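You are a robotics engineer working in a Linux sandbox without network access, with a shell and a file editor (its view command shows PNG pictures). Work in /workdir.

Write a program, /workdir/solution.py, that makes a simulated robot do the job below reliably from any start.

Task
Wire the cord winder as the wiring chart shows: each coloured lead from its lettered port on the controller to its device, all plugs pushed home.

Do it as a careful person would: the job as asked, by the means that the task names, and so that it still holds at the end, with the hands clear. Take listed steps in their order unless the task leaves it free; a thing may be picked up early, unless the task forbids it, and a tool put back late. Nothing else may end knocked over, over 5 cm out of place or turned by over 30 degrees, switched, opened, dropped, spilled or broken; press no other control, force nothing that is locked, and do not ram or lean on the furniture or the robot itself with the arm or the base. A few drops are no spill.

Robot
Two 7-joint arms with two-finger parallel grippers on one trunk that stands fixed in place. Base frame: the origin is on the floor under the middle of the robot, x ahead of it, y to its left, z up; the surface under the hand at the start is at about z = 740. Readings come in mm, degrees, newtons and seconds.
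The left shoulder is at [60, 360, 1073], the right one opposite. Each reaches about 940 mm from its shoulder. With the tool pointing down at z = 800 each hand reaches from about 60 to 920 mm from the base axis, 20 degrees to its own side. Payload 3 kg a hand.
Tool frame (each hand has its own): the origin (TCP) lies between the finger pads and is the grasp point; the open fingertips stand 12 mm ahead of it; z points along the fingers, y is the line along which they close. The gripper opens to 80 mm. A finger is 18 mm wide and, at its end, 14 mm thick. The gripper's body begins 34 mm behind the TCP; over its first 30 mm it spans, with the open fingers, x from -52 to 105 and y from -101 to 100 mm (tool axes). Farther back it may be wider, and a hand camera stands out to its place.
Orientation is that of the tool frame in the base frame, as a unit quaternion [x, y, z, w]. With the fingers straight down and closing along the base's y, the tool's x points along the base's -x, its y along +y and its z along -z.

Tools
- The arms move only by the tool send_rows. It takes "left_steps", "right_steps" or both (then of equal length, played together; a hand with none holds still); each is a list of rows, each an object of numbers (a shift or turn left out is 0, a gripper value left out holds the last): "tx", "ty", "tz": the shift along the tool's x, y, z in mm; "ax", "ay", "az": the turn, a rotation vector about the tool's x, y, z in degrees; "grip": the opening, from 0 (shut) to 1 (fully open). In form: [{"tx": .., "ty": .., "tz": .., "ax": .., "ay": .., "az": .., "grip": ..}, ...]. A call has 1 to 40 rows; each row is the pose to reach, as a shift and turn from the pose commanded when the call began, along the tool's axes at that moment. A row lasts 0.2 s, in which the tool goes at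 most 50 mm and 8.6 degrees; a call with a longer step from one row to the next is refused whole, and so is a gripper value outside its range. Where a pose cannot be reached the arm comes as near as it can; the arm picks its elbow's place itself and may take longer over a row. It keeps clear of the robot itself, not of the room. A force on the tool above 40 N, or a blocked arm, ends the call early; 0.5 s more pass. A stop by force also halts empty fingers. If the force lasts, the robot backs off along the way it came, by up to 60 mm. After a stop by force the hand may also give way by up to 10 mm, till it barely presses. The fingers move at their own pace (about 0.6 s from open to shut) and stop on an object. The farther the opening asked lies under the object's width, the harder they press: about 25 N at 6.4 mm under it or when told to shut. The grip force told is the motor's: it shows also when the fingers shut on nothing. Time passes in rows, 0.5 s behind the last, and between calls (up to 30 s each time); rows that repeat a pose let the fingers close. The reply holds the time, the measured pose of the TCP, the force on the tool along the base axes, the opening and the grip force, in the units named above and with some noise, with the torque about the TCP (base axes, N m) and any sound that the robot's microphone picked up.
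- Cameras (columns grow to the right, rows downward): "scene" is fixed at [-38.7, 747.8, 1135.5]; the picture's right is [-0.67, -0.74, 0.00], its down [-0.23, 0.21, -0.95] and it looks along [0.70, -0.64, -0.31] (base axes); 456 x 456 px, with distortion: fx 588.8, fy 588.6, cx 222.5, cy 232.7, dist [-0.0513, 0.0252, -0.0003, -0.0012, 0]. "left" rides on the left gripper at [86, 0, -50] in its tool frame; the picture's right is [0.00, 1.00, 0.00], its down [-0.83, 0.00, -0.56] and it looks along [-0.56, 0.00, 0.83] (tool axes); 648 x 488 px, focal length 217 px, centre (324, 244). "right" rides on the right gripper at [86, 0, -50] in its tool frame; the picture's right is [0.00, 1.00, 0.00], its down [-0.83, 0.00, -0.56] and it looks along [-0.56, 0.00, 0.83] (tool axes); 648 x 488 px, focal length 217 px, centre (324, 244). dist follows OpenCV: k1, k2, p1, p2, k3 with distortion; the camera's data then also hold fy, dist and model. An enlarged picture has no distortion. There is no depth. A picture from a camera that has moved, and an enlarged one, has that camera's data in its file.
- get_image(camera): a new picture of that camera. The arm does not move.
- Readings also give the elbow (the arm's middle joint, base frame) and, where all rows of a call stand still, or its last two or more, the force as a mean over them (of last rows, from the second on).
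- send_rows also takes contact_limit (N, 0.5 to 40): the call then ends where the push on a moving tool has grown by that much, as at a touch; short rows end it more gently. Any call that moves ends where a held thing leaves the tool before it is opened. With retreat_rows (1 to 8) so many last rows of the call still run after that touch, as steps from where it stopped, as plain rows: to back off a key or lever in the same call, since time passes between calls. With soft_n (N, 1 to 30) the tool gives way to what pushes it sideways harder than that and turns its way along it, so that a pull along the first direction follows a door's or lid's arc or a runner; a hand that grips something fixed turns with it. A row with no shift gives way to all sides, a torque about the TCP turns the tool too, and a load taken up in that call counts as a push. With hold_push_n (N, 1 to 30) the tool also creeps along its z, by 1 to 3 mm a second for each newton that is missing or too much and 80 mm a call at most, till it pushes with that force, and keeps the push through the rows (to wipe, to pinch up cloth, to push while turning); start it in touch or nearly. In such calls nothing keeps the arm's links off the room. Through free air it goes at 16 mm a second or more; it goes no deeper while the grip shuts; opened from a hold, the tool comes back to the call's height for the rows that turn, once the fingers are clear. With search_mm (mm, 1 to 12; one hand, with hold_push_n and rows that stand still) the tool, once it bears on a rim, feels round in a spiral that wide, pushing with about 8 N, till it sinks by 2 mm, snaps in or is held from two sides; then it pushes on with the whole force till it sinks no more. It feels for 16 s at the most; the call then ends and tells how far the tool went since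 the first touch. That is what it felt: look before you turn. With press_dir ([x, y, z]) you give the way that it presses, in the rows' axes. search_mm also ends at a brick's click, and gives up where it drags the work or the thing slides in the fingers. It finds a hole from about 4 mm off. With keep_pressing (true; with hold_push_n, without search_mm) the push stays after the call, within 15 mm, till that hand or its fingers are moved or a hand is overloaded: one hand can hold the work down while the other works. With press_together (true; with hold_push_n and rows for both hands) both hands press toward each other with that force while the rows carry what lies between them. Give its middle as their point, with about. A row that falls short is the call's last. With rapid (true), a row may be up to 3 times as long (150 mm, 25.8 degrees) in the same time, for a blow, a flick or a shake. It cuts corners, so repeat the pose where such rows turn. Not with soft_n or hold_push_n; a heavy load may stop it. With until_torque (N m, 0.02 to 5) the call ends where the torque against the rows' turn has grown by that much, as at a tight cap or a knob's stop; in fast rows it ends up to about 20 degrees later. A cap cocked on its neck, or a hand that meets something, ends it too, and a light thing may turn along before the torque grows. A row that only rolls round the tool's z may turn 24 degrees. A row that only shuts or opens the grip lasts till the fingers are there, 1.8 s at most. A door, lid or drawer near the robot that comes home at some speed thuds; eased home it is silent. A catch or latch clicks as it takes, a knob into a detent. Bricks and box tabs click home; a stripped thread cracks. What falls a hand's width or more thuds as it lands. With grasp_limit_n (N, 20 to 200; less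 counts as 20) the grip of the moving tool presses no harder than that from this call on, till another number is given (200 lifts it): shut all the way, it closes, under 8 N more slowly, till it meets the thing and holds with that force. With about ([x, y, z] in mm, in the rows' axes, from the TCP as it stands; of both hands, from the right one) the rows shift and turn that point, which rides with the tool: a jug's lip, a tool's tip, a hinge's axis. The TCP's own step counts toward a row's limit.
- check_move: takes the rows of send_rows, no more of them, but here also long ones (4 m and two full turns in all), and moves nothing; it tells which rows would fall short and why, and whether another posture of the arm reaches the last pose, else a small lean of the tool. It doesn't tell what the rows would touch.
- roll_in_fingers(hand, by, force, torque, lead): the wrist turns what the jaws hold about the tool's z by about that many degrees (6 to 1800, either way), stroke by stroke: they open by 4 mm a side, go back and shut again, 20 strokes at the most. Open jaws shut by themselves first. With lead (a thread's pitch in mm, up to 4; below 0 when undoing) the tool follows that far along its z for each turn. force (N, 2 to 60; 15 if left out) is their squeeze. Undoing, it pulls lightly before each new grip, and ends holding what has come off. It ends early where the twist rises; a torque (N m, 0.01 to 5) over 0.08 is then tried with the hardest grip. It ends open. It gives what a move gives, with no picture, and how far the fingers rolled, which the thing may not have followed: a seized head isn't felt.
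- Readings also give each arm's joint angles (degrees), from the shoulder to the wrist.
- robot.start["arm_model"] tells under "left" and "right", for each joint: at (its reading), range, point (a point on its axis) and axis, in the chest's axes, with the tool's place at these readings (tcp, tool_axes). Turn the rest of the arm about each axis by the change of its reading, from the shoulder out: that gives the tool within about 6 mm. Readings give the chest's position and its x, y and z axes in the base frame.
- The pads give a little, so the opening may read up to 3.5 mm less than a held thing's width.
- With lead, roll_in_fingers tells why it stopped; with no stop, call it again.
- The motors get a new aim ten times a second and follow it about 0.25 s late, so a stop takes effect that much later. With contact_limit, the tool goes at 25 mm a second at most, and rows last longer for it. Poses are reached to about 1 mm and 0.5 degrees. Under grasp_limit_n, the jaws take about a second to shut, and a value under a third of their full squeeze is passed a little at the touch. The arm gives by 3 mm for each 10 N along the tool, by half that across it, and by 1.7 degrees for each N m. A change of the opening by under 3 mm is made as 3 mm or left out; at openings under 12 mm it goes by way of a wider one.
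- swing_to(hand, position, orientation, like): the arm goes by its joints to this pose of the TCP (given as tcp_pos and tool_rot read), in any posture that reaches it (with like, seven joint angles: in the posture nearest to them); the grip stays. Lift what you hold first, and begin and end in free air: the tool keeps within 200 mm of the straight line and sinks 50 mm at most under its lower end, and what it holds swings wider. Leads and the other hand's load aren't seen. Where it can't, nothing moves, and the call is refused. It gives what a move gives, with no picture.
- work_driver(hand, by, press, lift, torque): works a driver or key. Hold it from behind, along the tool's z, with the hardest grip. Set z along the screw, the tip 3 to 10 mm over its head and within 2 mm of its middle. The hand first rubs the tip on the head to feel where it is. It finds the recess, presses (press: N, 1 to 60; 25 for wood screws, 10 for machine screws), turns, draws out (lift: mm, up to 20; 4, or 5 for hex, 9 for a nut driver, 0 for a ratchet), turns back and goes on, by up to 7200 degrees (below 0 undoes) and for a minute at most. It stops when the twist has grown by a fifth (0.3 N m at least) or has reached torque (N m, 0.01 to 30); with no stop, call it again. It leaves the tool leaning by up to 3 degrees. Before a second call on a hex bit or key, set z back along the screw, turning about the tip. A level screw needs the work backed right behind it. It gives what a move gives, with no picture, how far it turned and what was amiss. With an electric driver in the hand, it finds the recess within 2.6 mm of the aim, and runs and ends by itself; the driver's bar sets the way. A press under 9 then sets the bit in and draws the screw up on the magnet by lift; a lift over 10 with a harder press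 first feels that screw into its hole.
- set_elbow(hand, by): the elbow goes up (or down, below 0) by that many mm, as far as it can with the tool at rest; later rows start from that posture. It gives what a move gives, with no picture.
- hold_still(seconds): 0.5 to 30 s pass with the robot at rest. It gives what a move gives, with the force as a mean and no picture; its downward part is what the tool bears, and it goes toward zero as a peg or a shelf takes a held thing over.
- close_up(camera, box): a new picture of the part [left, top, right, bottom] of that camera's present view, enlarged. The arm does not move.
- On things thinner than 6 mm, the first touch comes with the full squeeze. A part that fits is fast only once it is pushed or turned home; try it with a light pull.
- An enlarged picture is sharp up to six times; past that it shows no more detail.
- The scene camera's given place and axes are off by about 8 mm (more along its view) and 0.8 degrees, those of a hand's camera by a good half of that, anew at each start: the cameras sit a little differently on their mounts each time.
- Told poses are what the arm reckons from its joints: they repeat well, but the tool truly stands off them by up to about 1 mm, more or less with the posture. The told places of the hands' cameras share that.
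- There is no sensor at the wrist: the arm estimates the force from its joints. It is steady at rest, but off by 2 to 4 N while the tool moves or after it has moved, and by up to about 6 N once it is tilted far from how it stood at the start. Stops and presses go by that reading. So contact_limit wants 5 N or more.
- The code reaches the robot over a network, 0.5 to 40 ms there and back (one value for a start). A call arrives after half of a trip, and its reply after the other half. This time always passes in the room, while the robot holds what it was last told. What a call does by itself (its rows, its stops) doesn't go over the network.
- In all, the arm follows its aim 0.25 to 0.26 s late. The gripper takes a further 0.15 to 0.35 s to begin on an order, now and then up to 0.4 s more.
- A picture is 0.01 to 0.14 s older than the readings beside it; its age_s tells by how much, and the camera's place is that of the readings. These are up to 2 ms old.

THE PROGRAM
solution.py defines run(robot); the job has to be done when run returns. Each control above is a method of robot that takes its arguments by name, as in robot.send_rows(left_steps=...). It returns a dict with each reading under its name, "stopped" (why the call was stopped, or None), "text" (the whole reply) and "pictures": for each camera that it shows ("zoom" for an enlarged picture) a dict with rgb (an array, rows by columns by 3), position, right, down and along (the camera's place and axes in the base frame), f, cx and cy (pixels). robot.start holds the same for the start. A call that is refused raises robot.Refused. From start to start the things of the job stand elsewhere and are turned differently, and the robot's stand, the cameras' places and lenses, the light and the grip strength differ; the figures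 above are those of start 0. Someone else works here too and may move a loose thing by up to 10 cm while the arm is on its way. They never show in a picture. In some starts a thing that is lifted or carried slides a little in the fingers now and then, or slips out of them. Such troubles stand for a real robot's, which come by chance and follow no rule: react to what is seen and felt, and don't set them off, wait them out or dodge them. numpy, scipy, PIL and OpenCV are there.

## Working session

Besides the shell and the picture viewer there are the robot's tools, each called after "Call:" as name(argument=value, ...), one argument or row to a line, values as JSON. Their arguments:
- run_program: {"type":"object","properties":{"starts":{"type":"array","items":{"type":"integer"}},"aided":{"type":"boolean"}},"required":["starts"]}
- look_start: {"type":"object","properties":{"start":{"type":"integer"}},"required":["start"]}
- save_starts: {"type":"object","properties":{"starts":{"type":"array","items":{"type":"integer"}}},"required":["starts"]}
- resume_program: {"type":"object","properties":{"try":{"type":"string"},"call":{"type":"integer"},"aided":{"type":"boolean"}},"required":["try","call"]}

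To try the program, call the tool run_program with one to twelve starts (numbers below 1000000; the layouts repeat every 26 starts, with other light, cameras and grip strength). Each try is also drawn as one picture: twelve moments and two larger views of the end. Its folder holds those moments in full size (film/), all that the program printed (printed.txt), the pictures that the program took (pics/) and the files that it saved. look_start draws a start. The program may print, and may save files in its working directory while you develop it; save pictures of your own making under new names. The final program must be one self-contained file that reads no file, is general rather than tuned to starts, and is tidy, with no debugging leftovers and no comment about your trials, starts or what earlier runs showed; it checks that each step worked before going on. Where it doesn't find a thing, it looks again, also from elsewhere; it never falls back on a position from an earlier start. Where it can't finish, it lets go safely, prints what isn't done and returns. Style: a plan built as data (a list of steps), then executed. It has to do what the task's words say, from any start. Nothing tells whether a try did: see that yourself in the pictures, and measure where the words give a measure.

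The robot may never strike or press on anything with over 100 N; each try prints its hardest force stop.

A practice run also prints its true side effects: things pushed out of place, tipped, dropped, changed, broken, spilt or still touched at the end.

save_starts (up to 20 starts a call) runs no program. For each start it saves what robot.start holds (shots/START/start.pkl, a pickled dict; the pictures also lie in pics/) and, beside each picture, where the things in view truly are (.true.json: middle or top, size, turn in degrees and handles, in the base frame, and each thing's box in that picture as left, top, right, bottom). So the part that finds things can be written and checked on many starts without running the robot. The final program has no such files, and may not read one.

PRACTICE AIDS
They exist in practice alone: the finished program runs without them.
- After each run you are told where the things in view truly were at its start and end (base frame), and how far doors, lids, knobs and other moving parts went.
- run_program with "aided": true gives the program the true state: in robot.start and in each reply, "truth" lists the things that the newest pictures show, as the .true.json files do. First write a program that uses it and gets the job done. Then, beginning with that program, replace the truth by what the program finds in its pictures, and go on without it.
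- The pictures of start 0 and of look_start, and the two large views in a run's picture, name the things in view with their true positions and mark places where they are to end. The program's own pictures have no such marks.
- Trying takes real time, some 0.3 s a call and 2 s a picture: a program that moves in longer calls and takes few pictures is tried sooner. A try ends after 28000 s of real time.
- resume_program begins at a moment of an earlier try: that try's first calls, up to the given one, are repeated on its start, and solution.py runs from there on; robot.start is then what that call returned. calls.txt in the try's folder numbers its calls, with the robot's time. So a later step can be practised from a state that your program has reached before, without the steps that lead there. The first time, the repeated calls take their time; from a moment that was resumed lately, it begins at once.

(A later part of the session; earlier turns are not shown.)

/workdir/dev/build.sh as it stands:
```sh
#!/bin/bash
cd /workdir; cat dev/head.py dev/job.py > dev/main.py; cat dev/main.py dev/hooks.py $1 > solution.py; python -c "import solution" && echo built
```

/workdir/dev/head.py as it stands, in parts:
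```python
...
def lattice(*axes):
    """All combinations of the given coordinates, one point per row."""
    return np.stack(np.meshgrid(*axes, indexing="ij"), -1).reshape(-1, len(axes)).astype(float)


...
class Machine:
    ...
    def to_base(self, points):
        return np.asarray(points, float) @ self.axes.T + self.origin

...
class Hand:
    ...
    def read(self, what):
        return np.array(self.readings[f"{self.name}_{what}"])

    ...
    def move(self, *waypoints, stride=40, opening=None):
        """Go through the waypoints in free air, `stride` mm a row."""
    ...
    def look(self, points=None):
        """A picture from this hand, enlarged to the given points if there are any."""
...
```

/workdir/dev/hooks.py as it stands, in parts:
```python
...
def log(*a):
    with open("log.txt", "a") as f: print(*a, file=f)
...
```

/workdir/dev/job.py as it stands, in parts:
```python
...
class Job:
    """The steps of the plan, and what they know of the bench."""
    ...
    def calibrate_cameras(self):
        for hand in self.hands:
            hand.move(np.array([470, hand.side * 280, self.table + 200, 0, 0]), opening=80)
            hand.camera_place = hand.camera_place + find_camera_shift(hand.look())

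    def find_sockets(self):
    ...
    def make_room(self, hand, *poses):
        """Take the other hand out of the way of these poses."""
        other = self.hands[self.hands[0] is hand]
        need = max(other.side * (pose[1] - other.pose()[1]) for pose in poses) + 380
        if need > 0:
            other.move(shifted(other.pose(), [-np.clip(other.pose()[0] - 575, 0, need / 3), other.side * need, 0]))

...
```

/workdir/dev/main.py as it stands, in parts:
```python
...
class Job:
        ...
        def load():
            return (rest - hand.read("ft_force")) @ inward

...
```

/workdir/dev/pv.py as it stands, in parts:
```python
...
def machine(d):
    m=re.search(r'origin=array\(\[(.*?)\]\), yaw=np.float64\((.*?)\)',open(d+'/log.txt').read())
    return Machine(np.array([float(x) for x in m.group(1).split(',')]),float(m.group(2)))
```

```bash
cd /workdir && sed -n 330,660p dev/job.py; cat dev/hooks.py; cat dev/brief.sh
```

```text
                   for hand in sorted(self.hands, key=lambda hand: -hand.side * pose[1]))
        hand, pose, yaw = next((choice for choice in choices
                                if choice[0].reaches(self.hover(choice[1]), choice[1])), [None] * 3)
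        self.tries[lead, "cable"] += 1
        if hand is None:
            raise Setback(f"the {lead} lead cannot be reached where it lies")
        x, y, _ = self.machine.to_own(pose[:3] + shift_for(pose[:3], yaw))
        goal = np.r_[self.machine.to_base([np.clip(x, self.map.edge + 45, -110), y, 0])[:2], pose[2:]]
        log("cable", lead, "near", point, "at", pose, yaw, "to", goal)
        self.make_room(hand, pose, goal)
        hand.move(self.hover(pose), shifted(pose, 50 * UP), opening=CABLE_OPENING)
        hand.feel(pose)
        try:
            width = hand.grip(0, limit=20)
            log("cable width", width, hand.pose() - pose)
            if width > 6:
                raise Setback(f"the {lead} lead is not alone between the fingers")
            hand.feel(shifted(pose, 35 * UP), shifted(goal, 35 * UP), shifted(goal, 6 * UP), stride=15, limit=9)
            log("cable end", hand.pose() - goal, hand.read("width"), (hand.readings["stopped"] or "")[:100])
        finally:
            hand.grip(CABLE_OPENING)

    def off_middle(self, place):
        """How far a place lies ahead of the middle of the free strip between the machine and the table's edge."""
        return self.machine.to_own(place)[0] + MID_STRIP

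    def uncover(self, plug, lead):
        """Take a lead off a plug, to the side that has more room and lies toward the plug's rear."""
        def aside(place, yaw):
            return min((70 * heading(yaw + turn) for turn in (90, -90)),
                       key=lambda shift: abs(self.off_middle(place + shift)) + 0.3 * shift @ heading(plug.yaw))

        self.move_cable(lead, plug.centre, aside)

    def tow(self, plug):
        """Draw a plug by its cable toward the middle of the free strip."""
        def pull(place, _):
            along = (place - plug.centre) / np.linalg.norm(place - plug.centre)
            return 45 * along - np.clip(self.off_middle(plug.centre), -90, 90) * self.machine.inward

        self.move_cable(plug.lead, plug.centre - 40 * heading(plug.yaw), pull)

    def shift(self, plug):
        """Lift a plug by its ends and lay it where a hand can grasp it; tow it if it cannot be lifted."""
        socket = self.socket_for(plug)
        choices = ((hand, way, self.pinch_pose(plug, *way)) for way in self.pinches(plug)[:12]
                   for hand in sorted(self.hands, key=lambda hand: -hand.side * plug.centre[1]))
        hand, way, pinch = next((choice for choice in choices
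                                 if choice[0].reaches(self.hover(choice[2]), choice[2])), [None] * 3)
        self.tries[socket, "pinch"] += 1
        on_the_brink = self.machine.to_own(plug.centre)[0] < self.map.edge + 20
        if hand is None or self.tries[socket, "pinch"] % 4 in ((1, 2) if on_the_brink else (0,)):
            return self.tow(plug)
        toward_machine = np.sign(wrap(self.machine.yaw - plug.yaw))
        for place in islice(self.free_places(plug, plug.yaw + toward_machine * np.array([0, 15, 35, 60, 90])), 40):
            goal = self.pinch_pose(place, way[0], min(way[1], 15), way[2])
            if (abs(goal[3] - pinch[3]) < 100 and self.fits(goal, PINCH_OPENING, plug)
                    and hand.reaches(self.hover(pinch), pinch, goal) and self.grasping_hand(socket, place, plug)):
                break
        else:
            return self.tow(plug)
        log("shift", plug.lead, plug.centre, round(plug.yaw), "to", place.centre, round(place.yaw), np.array(way))
        self.make_room(hand, pinch, goal)
        self.come_down(hand, plug, lambda seen: self.pinch_pose(seen, *way), PINCH_OPENING)
        try:
            width = hand.grip(0, limit=20)
            log("pinch width", width)
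            if not 26 < width < 34:
                raise Setback(f"the {plug.lead} plug is not between the fingers")
            lifted = shifted(hand.pose(), 50 * UP - 8 * self.machine.inward)
            hand.carry(shifted(hand.pose(), 15 * UP - 4 * self.machine.inward), self.slack(lifted, plug.lead),
                       shifted(goal, 50 * UP), shifted(goal, 12 * UP))
            hand.feel(shifted(goal, UP))
        finally:
            hand.grip(PINCH_OPENING)

    def grasp(self, hand, plug):
        self.come_down(hand, plug, self.grasp_pose, GRASP_OPENING)
        width = hand.grip(0)
        log("grasp width", width, hand.read("grip_force"))
        if not 12 < width < 15.8:
            raise Setback(f"the {plug.lead} plug is not alone between the fingers")
        position, axes = hand.frame()
        rear = position + (GRASP_SETBACK - PLUG_HALF) * heading(hand.pose()[3])
        return (np.r_[rear[:2], self.table + PLUG_RADIUS] - position) @ axes

    def aim(self, hand, socket, rear):
        """From just under the socket, see how the plug sits in the fingers: the pose that has it pushed home."""
        inward, hole = self.machine.inward, self.machine.socket(socket)
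        length = 2 * PLUG_HALF + PIN_LENGTH[LEAD_OF[socket]]
        place = hole - (length + 18) * inward - 14 * UP - tool_axes(self.machine.yaw, GRASP_TILT) @ rear
        pose = np.r_[place, self.machine.yaw, GRASP_TILT]
        hand.carry(at_height(pose, max(hand.pose()[2], pose[2])), pose)
        hand.move(pose)
        position, axes = hand.frame()
        view = hand.look(np.vstack([position + axes @ rear + lattice([0], [-12, 12], [-14, 12]), hole + 12 * UP]))
        yaw, tilt = hand.pose()[3:]
        seen, pitch, clarity, ev = fit_held_plug(view, LEAD_OF[socket], yaw, position + axes @ rear, hole)
        size = int(7 * view.focal / np.linalg.norm(hole - view.position))
        spots = view.onto_plane(dark_spots(view, size), hole, inward)
        log("aim", socket, "rear", seen - position - axes @ rear, "pitch", pitch, "clarity %.2f %.2f" % (clarity, ev), "holes", [s - hole for s in spots if np.linalg.norm(s - hole) < 8])
        debug_view(view, seen, yaw, pitch, spots, socket)
        hole = next((spot for spot in spots if np.linalg.norm(spot - hole) < 3), hole)
        if clarity < 0.45 or abs(pitch) > 11 or abs((seen - position - axes @ rear)[2] + 1) > 5.5:
            return None
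        tilt, rear = tilt - pitch, (seen - position) @ axes
        return np.r_[hole - 2 * PLUG_HALF * inward - tool_axes(self.machine.yaw, tilt) @ rear, self.machine.yaw, tilt]

    def lead_in(self, hand, socket, rear):
        """Bring the held plug's pin into the socket: the pose that has it pushed home, and the force before any touch."""
        inward, pin = self.machine.inward, PIN_LENGTH[LEAD_OF[socket]]
        for sideways in (35, -35, 0):
            home = self.aim(hand, socket, rear)
            if home is not None:
                hand.move(shifted(home, -(pin + 12) * inward), shifted(home, -(pin + 4) * inward), stride=6)
                rest = hand.read("ft_force")
                hand.feel(shifted(home, (4.5 - pin) * inward), stride=2, limit=9)
                depth = (hand.pose() - home)[:3] @ inward + pin
                log("enter depth %.1f" % depth, hand.pose() - home, hand.read("ft_force") - rest, (hand.readings["stopped"] or "")[30:70])
                if depth > 1:
                    return home, rest
            back = at_height(shifted(hand.pose(), self.machine.axes @ [-45, sideways, 0]), self.table + CARRY_HEIGHT)
            hand.carry(shifted(hand.pose(), -20 * inward), back)
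        raise Setback(f"the {LEAD_OF[socket]} plug sits badly in the fingers")

    def drive(self, hand, home, rest, most, sways):
        """Push toward the machine with up to `most` N; True if the plug snapped in and then met its stop.

        The arm gives sideways under load, which would cock the plug, so each step steers back onto the line.
        At the full load the line is swayed by each of `sways` in turn.  The hand ends unloaded.
        """
        inward, sways = self.machine.inward, list(sways)

        def load():
            return (rest - hand.read("ft_force")) @ inward

        def step(advance, sway=(0, 0)):
            _, *across = (home - hand.pose())[:3] @ self.machine.axes
            hand.push(self.machine.axes @ np.r_[advance, np.clip(np.add(across, sway), -1.5, 1.5)])
            log("   drive %.1f" % load(), (hand.pose() - home)[:3], hand.read("ft_force") - rest, hand.snapped, (hand.readings["stopped"] or "")[30:70])

        hand.snapped = False
        for _ in range(45):
            loaded = load() > most - 3
            if hand.snapped or loaded and not sways or (hand.pose() - home)[:3] @ inward > 6:
                break
            step(min(GIVE * (most - load()), 1.6 if load() > 5 else 2.5), sways.pop(0) if loaded else (0, 0))
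        sliding = load()
        for _ in range(4):
            if hand.snapped and load() < min(sliding + 7, most):
                step(1.5)
        stopped = hand.snapped and load() > sliding + 4.5
        for _ in range(5):
            if load() > 5:
                step(-min(GIVE * load(), 4))
        return stopped

    def press_home(self, hand, socket):
        """Push on the rear face of the plug in a socket, with the fingertips astride its sleeve."""
        inward = self.machine.inward
        rear = self.machine.socket(socket) - 2 * PLUG_HALF * inward - 1.5 * UP
        home = np.r_[rear - tool_axes(self.machine.yaw, GRASP_TILT) @ [-8.6, 0, 11], self.machine.yaw, GRASP_TILT]
        start = shifted(home, -(PIN_LENGTH[LEAD_OF[socket]] + 2) * inward)
        sways = [] if socket in self.home else [(0, 1), (1, 1), (-1, 1), (0, 2), (0, -1)] * 2
        hand.move(at_height(start, max(hand.pose()[2], start[2])), stride=20, opening=RELEASE_OPENING)
        try:
            hand.feel(start, stride=5)
            hand.grip(9)
            self.drive(hand, home, hand.read("ft_force"), 34, sways)
            gap, *across = (home - hand.pose())[:3] @ self.machine.axes
            slipped = np.linalg.norm(across) > 5
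            log("press", hand.snapped, "gap %.1f" % gap, np.array(across))
            hand.push(-3 * inward)
        finally:
            self.let_go(hand)
        if gap < -4 and not slipped:
            self.filled.discard(socket)
        if slipped or not -4 <= gap < (3.5 if hand.snapped or socket in self.home else 2):
            self.home.discard(socket)
            raise Setback(f"no plug is home in {socket}")
        self.home.add(socket)

    def let_go(self, hand):
        hand.grip(RELEASE_OPENING)
        pose = hand.pose()
        hand.feel(shifted(pose, -30 * tool_axes(*pose[3:])[:, 2]), stride=5, limit=10)

    def put_down(self, hand, lead):
        """After a setback: lay a plug that is still held on a free place, else where it is, and open the fingers."""
        if 12 < hand.read("width") < 15.8:
            pose = hand.pose()
            back = np.clip(self.machine.to_own(pose[:3])[0] + TURNING_ROOM, 0, 45)
            below = Plug(lead, np.r_[pose[:2], self.table + PLUG_RADIUS], pose[3])
            goal = self.grasp_pose(next(self.free_places(below, [pose[3]]), below))
            with suppress(Setback):
                hand.carry(shifted(pose, -back * self.machine.inward), at_height(goal, pose[2]))
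            hand.feel(at_height(hand.pose(), goal[2] + 1), stride=4)
        self.let_go(hand)

    def plug_in(self, hand, socket, plug):
        """Grasp a plug, lead it into its socket and push as hard as the grip allows."""
        self.make_room(hand, self.grasp_pose(plug), self.seat_pose(socket))
        try:
            rear = self.grasp(hand, plug)
        except Setback:
            hand.grip(RELEASE_OPENING)
            raise
        try:
            hand.carry(*self.carry_route(hand.pose(), socket))
            at_stop = self.drive(hand, *self.lead_in(hand, socket, rear), 24, [(0, 0.5)] * 2)
            log("pushed", hand.snapped, at_stop)
        except Setback:
            self.put_down(hand, plug.lead)
            raise
        self.filled.add(socket)
        if hand.snapped:
            self.home.add(socket)
        if at_stop:
            self.let_go(hand)
        else:
            hand.grip(RELEASE_OPENING)
            self.press_home(hand, socket)

    def advance(self, socket, leads):
        """The next move for a socket: uncover its plug, clear the way, get the plug within grasp, or plug it in."""
        plug = self.plug_for(socket)
        hand = self.grasping_hand(socket, plug, plug)
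        covers = [lead for lead in sorted(leads) if leads[lead] and self.tries[socket, "uncover"] % 3 < 2]
        others = [other for other in self.in_the_way(socket, plug) if self.tries[socket, other.lead] < 2]
        log("==", socket, plug.lead, plug.centre, round(plug.yaw), round(plug.likeness, 2), round(plug.sense, 1), hand and hand.name, "of", len(self.map.plugs), "t", max(h.readings["time"] for h in self.hands), covers, [o.lead for o in others], "j3", [h.read("joint angles")[2].round() .item() for h in self.hands])
        debug_map(self.map, socket)
        self.tries[socket, "uncover"] += any(leads.values())
        if covers:
            self.uncover(plug, covers[0])
        elif others:
            self.tries[socket, others[0].lead] += 1
            self.shift(others[0])
        elif hand is None or self.hampered(socket, plug) and self.pinches(plug):
            self.tries[socket, "shift"] += 1
            self.shift(plug)
        else:
            self.tries[socket, "grasp"] += 1
            self.plug_in(hand, socket, plug)

    def come_to(self, socket):
        """Bring a hand over the plug in a socket."""
        self.survey()
        seat = self.seat_pose(socket)
        hands = [hand for hand in self.hands if hand.reaches(self.hover(seat), seat)]
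        if not hands:
            raise Setback(f"{socket} is out of reach")
        hand = max(hands, key=lambda hand: hand.side * seat[1])
        self.make_room(hand, seat)
        hand.move(self.hover(shifted(seat, -40 * self.machine.inward)), opening=RELEASE_OPENING)
        return hand

    def take_out(self, hand, socket):
        """Pull out a plug that does not go home, as with a cable under it, and lay it down for a new try."""
        seat = shifted(self.seat_pose(socket), -4 * self.machine.inward)
        hand.move(shifted(seat, -45 * tool_axes(*seat[3:])[:, 2]), stride=20)
        hand.feel(seat, stride=4)
        if 12 < hand.grip(0) < 15.8 and not hand.feel(shifted(seat, -50 * self.machine.inward), limit=30):
            self.filled.discard(socket)
            self.put_down(hand, LEAD_OF[socket])
        else:
            self.let_go(hand)
        log("take out", socket, socket in self.filled)

    def connect(self, socket):
        """Have the right plug pushed home in this socket, after any others that must go first."""
        for _ in range(20):
            if socket in self.home:
                return
            if socket in self.filled:
                self.tries[socket, "press"] += 1
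                remedy = self.press_home if self.tries[socket, "press"] % 3 else self.take_out
                remedy(self.come_to(socket), socket)
                continue
            self.find_lead(socket)
            first, leads = self.first_in_turn(socket)
            try:
                self.advance(first, leads)
            except Setback:
                self.tries[first, "failed"] += 1
                raise
        raise Setback(f"the {LEAD_OF[socket]} plug does not stay where it can be grasped")

    def inspect(self, socket):
        """Look at a plug once more, and see to it if it stands off its housing or is gone."""
        self.go_to_lookouts()
        place = self.machine.socket(socket)
        view = self.look_from_above(place - 30 * self.machine.inward, 40)
        gap = seated_gap(view, LEAD_OF[socket], place, self.machine.inward)
        if gap is not None:
            self.filled.add(socket)
        if socket in self.home and (gap is None or gap > 1.5):
            self.press_home(self.come_to(socket), socket)
        self.connect(socket)

    def withdraw(self):
        """Open both hands and take them up, clear of everything."""
        for hand in self.hands:
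            with suppress(Setback):
                hand.grip(max(hand.read("width"), RELEASE_OPENING))
                if self.machine:
                    self.rise(hand)


SET_UP = [("calibrate_cameras",), ("find_sockets",), ("feel_table",)]
ORDER = ["A", "C", "B", "D", "sensor", "lamp", "counter", "motor"]
PLAN = SET_UP + [(action, socket) for action in ("connect", "connect", "inspect") for socket in ORDER]


def run(robot):
    job = Job(robot)
    for step in PLAN:
        for _ in range(4):
            try:
                getattr(job, step[0])(*step[1:])
                break
            except Setback as setback:
                print(*step, "-", str(setback)[:90]); log("SETBACK", *step, setback)
        else:
            if step in SET_UP:
                break
    job.withdraw()
    missing = sorted(set(SOCKET_Y) - job.home)
    print("Not done: no plug is home in " + ", ".join(missing) if missing else "All eight plugs are home.")


# ---- development hooks
import os
np.set_printoptions(precision=1, suppress=True, linewidth=200)
_n = [0]
def log(*a):
    with open("log.txt", "a") as f: print(*a, file=f)
def debug_view(view, rear, yaw, pitch, spots, name):
    import pickle
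    _n[0] += 1
    v = copy.copy(view); v.rgb = view.rgb.astype(np.uint8)
    pickle.dump(dict(v.__dict__, rear=rear, yaw=yaw, pitch=pitch, name=name), open(f"aim{_n[0]:02d}_{name}.pkl", "wb"))
    im = view.rgb.astype(np.uint8).copy()
    ring = PLUG_RADIUS * np.array([heading(yaw + 90, a) for a in range(0, 360, 12)])
    for d, c in ((0.75, (255, 0, 255)), (29.25, (0, 255, 0))):
        for u in view.project(rear + d * heading(yaw, pitch) + ring): cv2.circle(im, tuple(int(round(x)) for x in u), 2, c, -1)
    for u in view.project(spots): cv2.circle(im, tuple(int(round(x)) for x in u), 4, (255, 255, 0), -1)
    cv2.imwrite(f"aim{_n[0]:02d}_{name}.jpg", im[::-1, ::-1, ::-1])
def debug_map(m, name):
    _n[0] += 1
    im = np.repeat(((1 - m.taken[..., None]) * 120).astype(np.uint8), 3, 2)
    for lead, c in {"red": (0, 0, 160), "blue": (200, 60, 0), "yellow": (0, 160, 160), "white": (200, 200, 200)}.items(): im[m.leads[lead]] = c
    for p in m.plugs:
        o = m.machine.to_own(np.array([p.centre, p.centre + 30 * heading(p.yaw)]))[:, 1::-1] - [m.Y[0], m.X[0]]
        cv2.arrowedLine(im, *[tuple(int(x) for x in q) for q in o], {"red": (0, 0, 255), "blue": (255, 80, 0), "yellow": (0, 255, 255), "white": (255, 255, 255)}[p.lead], 2)
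    cv2.imwrite(f"map{_n[0]:02d}_{name}.jpg", im[::-1, ::-1])
_truth = []
_look = Hand.look
class _Spy:
    def __init__(self, robot): self._r = robot
    def __getattr__(self, name):
        value = getattr(self._r, name)
        if name != "get_image": return value
        def call(**kw):
            reply = value(**kw); _truth.append(reply.get("truth")); return reply
        return call
_run = run
def run(robot): _run(_Spy(robot))
_survey = Job.survey
def _checked_survey(self, *a):
    _survey(self, *a)
    if not _truth or not _truth[-1]: return
    things = [t for tr in _truth[-2:] for t in (tr["things"] if isinstance(tr, dict) else tr) if t["name"].endswith(" plug")]
    things = {(t["name"].split()[0], tuple(t["centre"])) for t in things if t["centre"][2] < 770 or t["centre"][0] < self.machine.origin[0] - 40}
    mine = {id(p): (p, p.centre + (PIN_LENGTH[p.lead] - 10) / 2 * heading(p.yaw)) for p in self.loose_plugs()}
    for lead, c in things:
        near = [k for k, (p, m) in mine.items() if p.lead == lead and np.linalg.norm(m[:2] - c[:2]) < 7]
        if near: mine.pop(near[0])
        else: log("MISS", lead, c, "t", max(h.readings["time"] for h in self.hands))
    for p, m in mine.values(): log("FALSE", p.lead, m, round(p.yaw), round(p.likeness, 2), "t", max(h.readings["time"] for h in self.hands))
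Job.survey = _checked_survey
def debug_across(view, plug, leads):
    import pickle
    _n[0] += 1
    v = copy.copy(view); v.rgb = view.rgb.astype(np.uint8)
    pickle.dump(dict(v.__dict__, plug=(plug.lead, plug.centre, plug.yaw), leads=leads), open(f"over{_n[0]:02d}.pkl", "wb"))
    if leads: log("   across", plug.lead, leads)
#!/bin/bash
# brief log view
for d in "$@"; do echo "### $d"; grep -E "^==|MISS|FALSE|^short|SETBACK|^shift|^press|^pushed|caught|carry stopped|^aim|^gap|^cable|^untwist|^take" $d/log.txt | cut -c1-150; done
```

```bash
cd /workdir && dev/build.sh && ls runs | tail -15 && dev/brief.sh runs/033_start122 | head -80
```

```text
built
031_start113
031_start69
032_start110
033_start104
033_start106
033_start113
033_start114
033_start115
033_start116
033_start117
033_start118
033_start119
033_start120
033_start122
033_start139
### runs/033_start122
== A yellow [ 763.  -209.1  747.2] -72 0.98 1.4 None of 8 t 49.4 [] [] j3 [18.0, 20.0]
shift yellow [ 763.  -209.1  747.2] -72 to [ 636.2 -239.2  747.2] -72 [90. 33.  0.]
SETBACK connect A there is no room for the fingers at the yellow plug
== A yellow [ 763.6 -209.   747.2] -72 0.98 1.4 None of 8 t 62.1 [] [] j3 [18.0, 19.0]
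shift yellow [ 763.6 -209.   747.2] -72 to [ 642.2 -229.1  747.2] -72 [90. 33.  0.]
SETBACK connect A there is no room for the fingers at the yellow plug
== A yellow [ 763.7 -208.8  747.2] -72 0.98 1.4 None of 8 t 75.0 [] [] j3 [18.0, 21.0]
shift yellow [ 763.7 -208.8  747.2] -72 to [ 642.2 -238.8  747.2] -72 [90. 33.  0.]
SETBACK connect A there is no room for the fingers at the yellow plug
== A yellow [ 763.  -209.2  747.2] -73 0.98 1.3 None of 8 t 87.8 [] [] j3 [18.0, 20.0]
cable yellow near [ 751.  -171.   747.2] at [ 719.1 -119.7  754.7  -30.    15. ] -60 to [609.3 -79.4 754.7 -30.   15. ]
cable width 3.4 [ 0.8 -0.5  0.3 -0.1  0.1]
cable end [-0.8 -0.2  6.4 -0.1  0.1] 3.4 
== A yellow [ 695.4 -124.4  747.2] -24 0.99 1.3 right of 8 t 116.8 [] [] j3 [18.0, 20.0]
aim A rear [ 0.3 -0.1 -1.2] pitch 0.75 clarity 0.87 0.55 holes [array([-0. ,  0.4, -0.8])]
pushed True True
== C red [731.4 291.3 747.2] 91 0.99 1.7 None of 7 t 171.7 [] [] j3 [17.0, 23.0]
shift red [731.4 291.3 747.2] 91 to [623.9 291.2 747.2] 76 [-90.  15.   0.]
== C red [623.4 291.5 747.2] 78 0.99 1.7 left of 7 t 198.7 [] [] j3 [21.0, 23.0]
aim C rear [-1.   0.  -0.3] pitch -0.25 clarity 0.90 0.53 holes [array([ 0. , -0.4, -0.4])]
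pushed True True
== lamp yellow [675.6 328.4 747.2] 94 0.98 1.7 left of 6 t 257.1 [] [] j3 [4.0, 22.0]
aim lamp rear [-0.4 -0.  -0.6] pitch 0.25 clarity 0.88 0.54 holes [array([ 0. , -0.6, -0.7])]
pushed True True
== B blue [650.8 154.6 747.2] 96 0.94 1.3 left of 5 t 305.9 [] [] j3 [23.0, 22.0]
aim B rear [-1.1 -0.  -2.6] pitch 1.75 clarity 0.86 0.33 holes []
pushed True True
== D white [ 660.1 -322.7  747.2] -91 0.95 0.9 right of 4 t 366.9 [] [] j3 [-14.0, 21.0]
aim D rear [ 0.5  0.3 -1.2] pitch 0.5 clarity 0.78 0.53 holes [array([-0. ,  0.5, -0.8])]
pushed True True
== sensor white [762.2 152.4 747.2] 63 0.94 0.6 None of 3 t 428.6 [] [] j3 [-13.0, 5.0]
shift white [762.2 152.4 747.2] 63 to [671.9 192.4 747.2] 63 [-90.  33.   0.]
== sensor white [679.8 194.2 747.2] 101 0.91 0.9 None of 4 t 458.9 [] [] j3 [-12.0, 5.0]
shift white [679.8 194.2 747.2] 101 to [641.9 164.2 747.2] 86 [-90.  15.   0.]
== sensor white [650.3 170.4 747.2] 120 0.9 1.0 None of 4 t 484.8 [] [] j3 [-10.0, 5.0]
shift white [650.3 170.4 747.2] 120 to [671.9 210.4 747.2] 60 [-90.  15.   0.]
== sensor white [677.8 211.9 747.2] 91 0.92 0.9 left of 5 t 515.1 [] [] j3 [12.0, 5.0]
aim sensor rear [-1.   0.  -1.9] pitch 1.5 clarity 0.81 0.68 holes [array([ 0. , -0.5, -0.3])]
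pushed True True
== counter blue [ 718.2 -368.6  747.2] -86 0.97 1.6 None of 4 t 569.3 [] ['red'] j3 [5.0, 5.0]
shift red [ 732.4 -243.6  747.2] -96 to [ 660.2 -233.7  747.2] -81 [90. 15.  0.]
== counter blue [ 717.9 -368.   747.2] -86 0.97 1.6 None of 3 t 596.8 [] ['red'] j3 [5.0, 7.0]
shift red [ 668.2 -237.1  747.2] -119 to [ 630.2 -217.1  747.2] -84 [90. 15.  0.]
== counter blue [ 718.4 -367.7  747.2] -86 0.96 1.7 None of 3 t 622.0 [] [] j3 [5.0, 18.0]
shift blue [ 718.4 -367.7  747.2] -86 to [ 666.3 -367.8  747.2] -86 [90. 15.  0.]
== counter blue [ 666.4 -370.5  747.2] -95 0.98 1.7 right of 2 t 649.2 [] [] j3 [5.0, 21.0]
aim counter rear [-0.2  0.2 -1.3] pitch 0.5 clarity 0.85 0.33 holes [array([-0. ,  0.7, -0.6])]
pushed True True
== motor red [ 639.  -224.4  747.2] -126 0.96 1.3 right of 2 t 706.7 [] [] j3 [5.0, 14.0]
aim motor rear [ 0.1  0.2 -1.3] pitch 4.25 clarity 0.89 0.66 holes [array([-0. ,  0.8, -0.8])]
pushed True True
gap yellow 0.5 1.5
gap red 0.5 1.47
gap blue -0.5 1.43
gap white 0.0 1.6
gap white -1.0 1.53
gap yellow -1.0 1.39
gap blue 0.5 1.55
gap red -0.5 1.4
```

Call:
run_program(
  starts=[123,124,125,126,127,128],
  aided=true,
)

```text
start 123: the program ran to its end; ended at 589 s after 398 calls; force stops 0; side effects: none; picture: runs/034_start123/film.png
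truly, at the start (base frame, mm): red lead middle [685.0, -49.0, 743.0]; red plug middle [680.0, 228.0, 748.0], turned -2.0 degrees; red plug middle [688.0, -327.0, 747.0], turned -180.0 degrees; blue lead middle [616.0, -141.0, 743.0]; blue plug middle [615.0, 147.0, 747.0], turned 1.0 degrees; blue plug middle [616.0, -429.0, 747.0], turned 4.0 degrees; yellow lead middle [677.0, 66.0, 743.0]; yellow plug middle [723.0, 340.0, 747.0], turned -10.0 degrees; yellow plug middle [673.0, -208.0, 747.0], turned -167.0 degrees; white lead middle [545.0, -20.0, 743.0]; white plug middle [551.0, 268.0, 747.0], turned 0.0 degrees; white plug middle [539.0, -308.0, 747.0], turned 174.0 degrees
truly, at the end (base frame, mm): red lead middle [633.0, -182.0, 764.0]; red plug middle [722.0, -83.0, 780.0], turned 92.0 degrees; red plug middle [722.0, -380.0, 780.0], turned -91.0 degrees; blue lead middle [632.0, -140.0, 758.0]; blue plug middle [732.0, -37.0, 780.0], turned -93.0 degrees; blue plug middle [732.0, -245.0, 780.0], turned 90.0 degrees; yellow lead middle [629.0, 66.0, 758.0]; yellow plug middle [722.0, 240.0, 780.0], turned -90.0 degrees; yellow plug middle [722.0, 9.0, 780.0], turned -91.0 degrees; white lead middle [588.0, -13.0, 757.0]; white plug middle [732.0, 120.0, 780.0], turned -92.0 degrees; white plug middle [732.0, -129.0, 780.0], turned -98.0 degrees; red bobbin middle [627.0, -679.0, 766.0], turned -90.0 degrees; red bobbin middle [707.0, -679.0, 766.0], turned -90.0 degrees; white bobbin middle [707.0, -747.0, 766.0], turned -90.0 degrees
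All eight plugs are home.

start 124: the program ran to its end; ended at 576 s after 397 calls; force stops 0; side effects: none; picture: runs/034_start124/film.png
truly, at the start (base frame, mm): red lead middle [719.0, -58.0, 744.0]; red plug middle [617.0, 182.0, 747.0], turned 54.0 degrees; red plug middle [743.0, -332.0, 747.0], turned -178.0 degrees; blue lead middle [612.0, -79.0, 743.0]; blue plug middle [572.0, 206.0, 747.0], turned 3.0 degrees; blue plug middle [648.0, -365.0, 747.0], turned -173.0 degrees; yellow lead middle [708.0, 57.0, 743.0]; yellow plug middle [715.0, 334.0, 747.0], turned 179.0 degrees; yellow plug middle [703.0, -221.0, 747.0], turned -1.0 degrees; white lead middle [586.0, 34.0, 743.0]; white plug middle [584.0, 322.0, 747.0], turned 4.0 degrees; white plug middle [588.0, -254.0, 747.0], turned 10.0 degrees
truly, at the end (base frame, mm): red lead middle [669.0, -137.0, 759.0]; red plug middle [772.0, -33.0, 780.0], turned -84.0 degrees; red plug middle [772.0, -330.0, 780.0], turned -91.0 degrees; blue lead middle [635.0, -77.0, 757.0]; blue plug middle [782.0, 13.0, 780.0], turned -90.0 degrees; blue plug middle [782.0, -195.0, 780.0], turned -90.0 degrees; yellow lead middle [664.0, 118.0, 761.0]; yellow plug middle [772.0, 290.0, 780.0], turned -97.0 degrees; yellow plug middle [772.0, 59.0, 780.0], turned 97.0 degrees; white lead middle [640.0, 39.0, 757.0]; white plug middle [782.0, 170.0, 780.0], turned -89.0 degrees; white plug middle [782.0, -79.0, 780.0], turned -92.0 degrees; red bobbin middle [677.0, -629.0, 766.0], turned -90.0 degrees; red bobbin middle [757.0, -629.0, 766.0], turned -90.0 degrees; wiring chart middle [1039.0, -132.0, 873.0], turned -101.0 degrees; gold bobbin middle [677.0, -697.0, 766.0],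 turned -90.0 degrees
All eight plugs are home.

start 125: the program ran to its end; ended at 693 s after 463 calls; force stops 0; side effects: none; picture: runs/034_start125/film.png
truly, at the start (base frame, mm): red lead middle [654.0, 64.0, 744.0]; red plug middle [656.0, 341.0, 747.0], turned -6.0 degrees; red plug middle [631.0, -211.0, 748.0], turned 171.0 degrees; blue lead middle [646.0, -33.0, 744.0]; blue plug middle [641.0, 249.0, 747.0], turned 3.0 degrees; blue plug middle [641.0, -318.0, 747.0], turned -180.0 degrees; yellow lead middle [581.0, 105.0, 743.0]; yellow plug middle [584.0, 383.0, 747.0], turned 179.0 degrees; yellow plug middle [580.0, -173.0, 747.0], turned 0.0 degrees; white lead middle [489.0, 67.0, 743.0]; white plug middle [486.0, 355.0, 747.0], turned 2.0 degrees; white plug middle [491.0, -221.0, 747.0], turned 175.0 degrees
truly, at the end (base frame, mm): red lead middle [574.0, -85.0, 766.0]; red plug middle [672.0, 17.0, 780.0], turned 89.0 degrees; red plug middle [672.0, -280.0, 780.0], turned -90.0 degrees; blue lead middle [578.0, -51.0, 763.0]; blue plug middle [682.0, 63.0, 780.0], turned 90.0 degrees; blue plug middle [682.0, -145.0, 780.0], turned 90.0 degrees; yellow lead middle [584.0, 161.0, 761.0]; yellow plug middle [672.0, 340.0, 780.0], turned 92.0 degrees; yellow plug middle [672.0, 109.0, 780.0], turned 92.0 degrees; white lead middle [540.0, 87.0, 757.0]; white plug middle [682.0, 220.0, 780.0], turned -88.0 degrees; white plug middle [682.0, -29.0, 780.0], turned 99.0 degrees; red bobbin middle [577.0, -579.0, 766.0], turned -90.0 degrees; red bobbin middle [657.0, -579.0, 766.0], turned -90.0 degrees
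connect counter - the red plug is not between the fingers
connect counter - the red plug is not between the fingers
All eight plugs are home.

start 126: the program ran to its end; ended at 596 s after 397 calls; force stops 0; side effects: none; picture: runs/034_start126/film.png
truly, at the start (base frame, mm): red lead middle [684.0, -30.0, 743.0]; red plug middle [678.0, 248.0, 747.0], turned 2.0 degrees; red plug middle [690.0, -307.0, 747.0], turned -179.0 degrees; blue lead middle [645.0, 51.0, 743.0]; blue plug middle [698.0, 332.0, 747.0], turned -5.0 degrees; blue plug middle [589.0, -230.0, 747.0], turned -12.0 degrees; yellow lead middle [644.0, 33.0, 744.0]; yellow plug middle [646.0, 309.0, 747.0], turned -1.0 degrees; yellow plug middle [650.0, -243.0, 747.0], turned 179.0 degrees; white lead middle [547.0, 32.0, 743.0]; white plug middle [542.0, 319.0, 747.0], turned 2.0 degrees; white plug middle [551.0, -256.0, 747.0], turned 176.0 degrees
truly, at the end (base frame, mm): red lead middle [623.0, -83.0, 758.0]; red plug middle [722.0, 17.0, 780.0], turned -90.0 degrees; red plug middle [722.0, -280.0, 780.0], turned -91.0 degrees; blue lead middle [601.0, 1.0, 757.0]; blue plug middle [732.0, 63.0, 780.0], turned -83.0 degrees; blue plug middle [732.0, -145.0, 780.0], turned -90.0 degrees; yellow lead middle [606.0, 175.0, 763.0]; yellow plug middle [722.0, 340.0, 780.0], turned 91.0 degrees; yellow plug middle [722.0, 109.0, 780.0], turned 92.0 degrees; white lead middle [594.0, 83.0, 757.0]; white plug middle [732.0, 220.0, 780.0], turned -85.0 degrees; white plug middle [732.0, -29.0, 780.0], turned -91.0 degrees; red bobbin middle [627.0, -579.0, 766.0], turned -90.0 degrees; red bobbin middle [707.0, -579.0, 766.0], turned -90.0 degrees;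 wiring chart middle [1027.0, -74.0, 873.0], turned -83.0 degrees; white bobbin middle [707.0, -647.0, 766.0], turned -90.0 degrees
All eight plugs are home.

start 127: the program ran to its end; ended at 607 s after 404 calls; force stops 0; side effects: none; picture: runs/034_start127/film.png
truly, at the start (base frame, mm): red lead middle [665.0, -65.0, 744.0]; red plug middle [675.0, 207.0, 747.0], turned 0.0 degrees; red plug middle [675.0, -339.0, 747.0], turned 172.0 degrees; blue lead middle [602.0, -18.0, 743.0]; blue plug middle [604.0, 270.0, 747.0], turned 2.0 degrees; blue plug middle [599.0, -306.0, 747.0], turned 1.0 degrees; yellow lead middle [686.0, 16.0, 743.0]; yellow plug middle [698.0, 289.0, 747.0], turned -3.0 degrees; yellow plug middle [653.0, -253.0, 747.0], turned 177.0 degrees; white lead middle [547.0, 62.0, 743.0]; white plug middle [563.0, 350.0, 747.0], turned -2.0 degrees; white plug middle [529.0, -225.0, 747.0], turned 171.0 degrees
truly, at the end (base frame, mm): red lead middle [612.0, -170.0, 755.0]; red plug middle [722.0, -33.0, 780.0], turned -89.0 degrees; red plug middle [722.0, -330.0, 780.0], turned 94.0 degrees; blue lead middle [633.0, -49.0, 756.0]; blue plug middle [732.0, 13.0, 780.0], turned -92.0 degrees; blue plug middle [732.0, -195.0, 780.0], turned 90.0 degrees; yellow lead middle [644.0, 103.0, 760.0]; yellow plug middle [722.0, 290.0, 780.0], turned -90.0 degrees; yellow plug middle [722.0, 59.0, 780.0], turned -91.0 degrees; white lead middle [588.0, 44.0, 756.0]; white plug middle [732.0, 170.0, 780.0], turned -88.0 degrees; white plug middle [732.0, -79.0, 780.0], turned 98.0 degrees; red bobbin middle [627.0, -629.0, 766.0], turned -90.0 degrees; red bobbin middle [707.0, -629.0, 766.0], turned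 -90.0 degrees
All eight plugs are home.

start 128: the program ran to its end; ended at 612 s after 432 calls; force stops 0; side effects: none; picture: runs/034_start128/film.png
truly, at the start (base frame, mm): red lead middle [673.0, -146.0, 743.0]; red plug middle [688.0, 131.0, 747.0], turned -3.0 degrees; red plug middle [658.0, -424.0, 747.0], turned 176.0 degrees; blue lead middle [556.0, -117.0, 743.0]; blue plug middle [528.0, 169.0, 748.0], turned 8.0 degrees; blue plug middle [583.0, -404.0, 748.0], turned -179.0 degrees; yellow lead middle [710.0, -41.0, 743.0]; yellow plug middle [714.0, 237.0, 747.0], turned 7.0 degrees; yellow plug middle [708.0, -318.0, 747.0], turned 1.0 degrees; white lead middle [549.0, -93.0, 744.0]; white plug middle [566.0, 194.0, 747.0], turned 176.0 degrees; white plug middle [540.0, -381.0, 747.0], turned -2.0 degrees
truly, at the end (base frame, mm): red lead middle [632.0, -187.0, 760.0]; red plug middle [722.0, -83.0, 780.0], turned -92.0 degrees; red plug middle [722.0, -380.0, 780.0], turned -89.0 degrees; blue lead middle [605.0, -124.0, 759.0]; blue plug middle [732.0, -37.0, 780.0], turned -91.0 degrees; blue plug middle [732.0, -245.0, 780.0], turned 90.0 degrees; yellow lead middle [667.0, 64.0, 754.0]; yellow plug middle [722.0, 240.0, 780.0], turned 90.0 degrees; yellow plug middle [722.0, 9.0, 780.0], turned 94.0 degrees; white lead middle [600.0, -28.0, 759.0]; white plug middle [732.0, 120.0, 780.0], turned 90.0 degrees; white plug middle [732.0, -129.0, 780.0], turned 91.0 degrees; red bobbin middle [627.0, -679.0, 766.0], turned -90.0 degrees; red bobbin middle [707.0, -679.0, 766.0], turned -90.0 degrees; gold bobbin middle [627.0, -747.0, 766.0], turned -90.0 degrees
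All eight plugs are home.
```

```bash
cd /workdir && ls; ls runs/034_start124 | head -50; ls runs/034_start124/pics | head; ls shots | head -40; ls dev
```

```text
dev
pics
runs
shots
solution.py
start0
aim05_A.jpg
aim05_A.pkl
aim10_C.jpg
aim10_C.pkl
aim13_B.jpg
aim13_B.pkl
aim16_D.jpg
aim16_D.pkl
aim19_sensor.jpg
aim19_sensor.pkl
aim24_lamp.jpg
aim24_lamp.pkl
aim27_counter.jpg
aim27_counter.pkl
aim32_motor.jpg
aim32_motor.pkl
calls.txt
film
film.png
log.txt
map02_A.jpg
map04_A.jpg
map07_C.jpg
map09_C.jpg
map12_B.jpg
map15_D.jpg
map18_sensor.jpg
map21_lamp.jpg
map23_lamp.jpg
map26_counter.jpg
map29_motor.jpg
map31_motor.jpg
over01.pkl
over03.pkl
over06.pkl
over08.pkl
over11.pkl
over14.pkl
over17.pkl
over20.pkl
over22.pkl
over25.pkl
over28.pkl
over30.pkl
pics
printed.txt
solution.py
000_left.json
000_left.png
000_right.json
000_right.png
000_scene.json
000_scene.png
002_left.json
002_left.png
004_right.json
004_right.png
0
1
10
11
12
13
14
15
16
17
18
19
2
20
21
22
23
24
25
3
4
5
6
7
8
9
aimtest.py
brief.sh
build.sh
cal.pkl
col.py
cover.py
data.py
e10.py
e2.py
e3.py
e4.py
e5.py
e6.py
e7.py
e8.py
e9.py
explore1.py
fing.py
fing2.py
fk.py
g.png
g1.png
g2.png
gauge.py
grid.py
head.py
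head_v3.py
holes1.py
hooks.py
job.py
job_v3.py
m_left0.png
m_left1.png
m_left2.png
m_right0.png
m_right1.png
m_right2.png
m_scene0.png
m_scene1.png
m_scene2.png
main.py
main_v2.py
meas1.py
ml.py
mont.py
overs.py
p1_base.py
p2.py
pinchfit.py
pv.py
resumed.py
sv.py
tmpl.py
tr.py
world_cal.pkl
xlib.py
```

View /workdir/runs/034_start124/film.png

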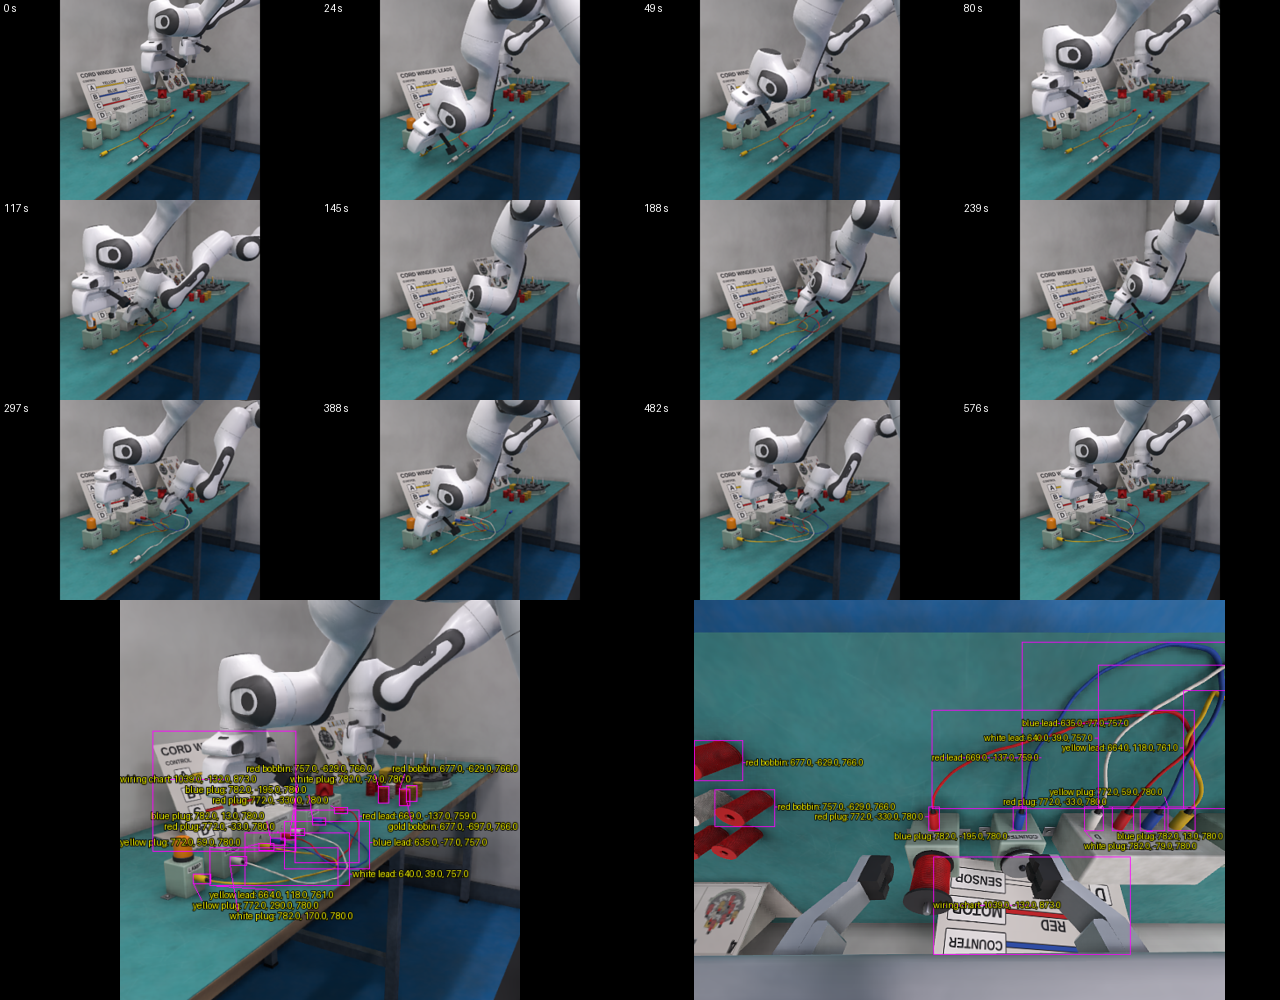

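```bash
cd /workdir && python - <<'E'
import json,glob
for s in range(26):
    seen=None
    for f in glob.glob(f'shots/{s}/**/*.true.json',recursive=True):
        d=json.load(open(f))
        th=d['things'] if isinstance(d,dict) else d
        for t in th:
            if 'chart' in t['name']: seen=t
    print(s, seen and {k:v for k,v in seen.items() if k not in('box',)})
E
ls runs/034_start124/pics | head -30; cat dev/grid.py
```

```text
0 None
1 None
2 {'name': 'wiring chart', 'centre': [892.0, -28.0, 873.0], 'size': [420.0, 193.0, 265.0], 'yaw': -90.0, 'tilt': 0, 'foot_top_z': [740.0, 1005.0]}
3 {'name': 'wiring chart', 'centre': [921.0, -32.0, 873.0], 'size': [420.0, 193.0, 265.0], 'yaw': -81.0, 'tilt': 0, 'foot_top_z': [740.0, 1005.0]}
4 None
5 None
6 None
7 None
8 None
9 None
10 None
11 None
12 None
13 None
14 None
15 None
16 None
17 None
18 None
19 None
20 None
21 None
22 None
23 None
24 None
25 None
000_left.json
000_left.png
000_right.json
000_right.png
000_scene.json
000_scene.png
002_left.json
002_left.png
004_right.json
004_right.png
007_left.json
007_left.png
009_left.json
009_left.png
011_left.json
011_left.png
014_right.json
014_right.png
016_right.json
016_right.png
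018_right.json
018_right.png
022_left.json
022_left.png
023_right.json
023_right.png
043_left.json
043_left.png
044_right.json
044_right.png
import sys,cv2,numpy as np
# usage: grid.py out cols [-r] [-s scale] files...
a=sys.argv[1:]; out=a.pop(0); cols=int(a.pop(0)); rot=False; sc=1
while a[0].startswith('-'):
    o=a.pop(0)
    if o=='-r': rot=True
    if o=='-s': sc=float(a.pop(0))
ims=[]
for f in a:
    im=cv2.imread(f)
    if rot and 'scene' not in f: im=im[::-1,::-1].copy()
    im=cv2.resize(im,None,fx=sc,fy=sc,interpolation=cv2.INTER_AREA if sc<1 else cv2.INTER_CUBIC)
    cv2.putText(im,f.split('/')[-1][:-4],(4,16),0,0.55,(0,255,255),1)
    ims.append(im)
H=max(i.shape[0] for i in ims); W=max(i.shape[1] for i in ims)
ims=[cv2.copyMakeBorder(i,0,H-i.shape[0],0,W-i.shape[1],0) for i in ims]
while len(ims)%cols: ims.append(ims[0]*0)
cv2.imwrite(out,np.vstack([np.hstack(ims[i:i+cols]) for i in range(0,len(ims),cols)]))
```

```bash
cd /workdir && python dev/grid.py dev/g.png 3 -r -s 0.8 runs/034_start124/pics/{007_left,009_left,011_left,014_right,016_right,018_right}.png
```

```text
(no output)
```

View /workdir/dev/g.png

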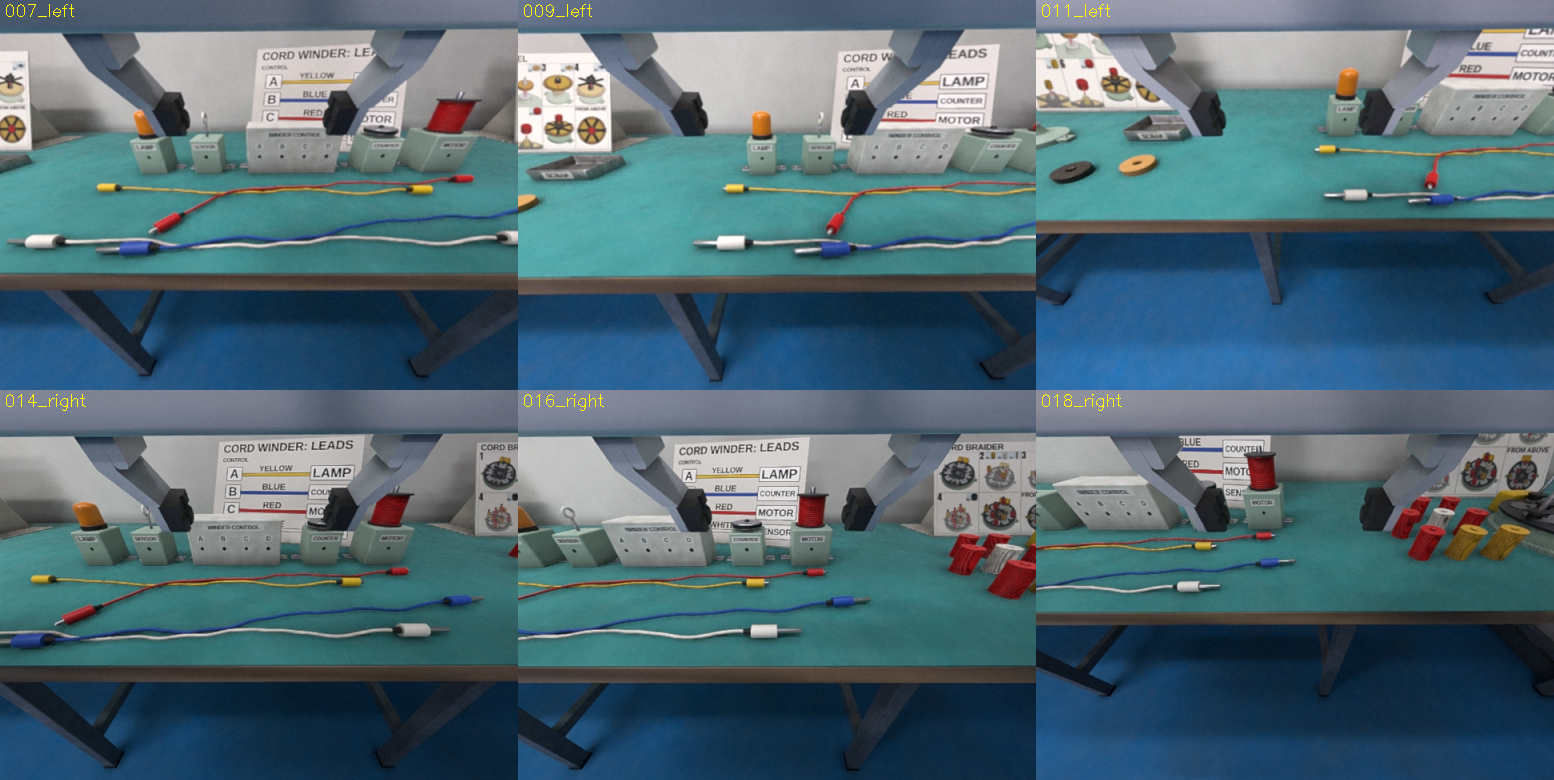

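```bash
cd /workdir && cp dev/head.py dev/head_v4.py && cp dev/job.py dev/job_v4.py && cat > dev/p2.py <<'E'

def run(robot):
    import pickle
    job = Job(robot)
    job.calibrate_cameras(); job.find_sockets()
    out = []
    for hand, x, y, h, tilt in ((job.hands[1], -100, -340, 300, 35), (job.hands[1], -60, -440, 260, 35), (job.hands[0], -100, -240, 280, 35)):
        pose = job.machine.pose(x, y, job.table + h, tilt)
        job.make_room(hand, pose)
        hand.move(pose)
        view = hand.look(job.machine.to_base(lattice([250], [-340 - 320, -340 + 320], [0, 220])))
        log(hand.name, hand.read("joint angles"))
        out.append(dict(view.__dict__, rgb=view.rgb.astype(np.uint8), machine=(job.machine.origin, job.machine.yaw)))
    pickle.dump(out, open("chart.pkl", "wb"))
E
dev/build.sh dev/p2.py
```

```text
built
```

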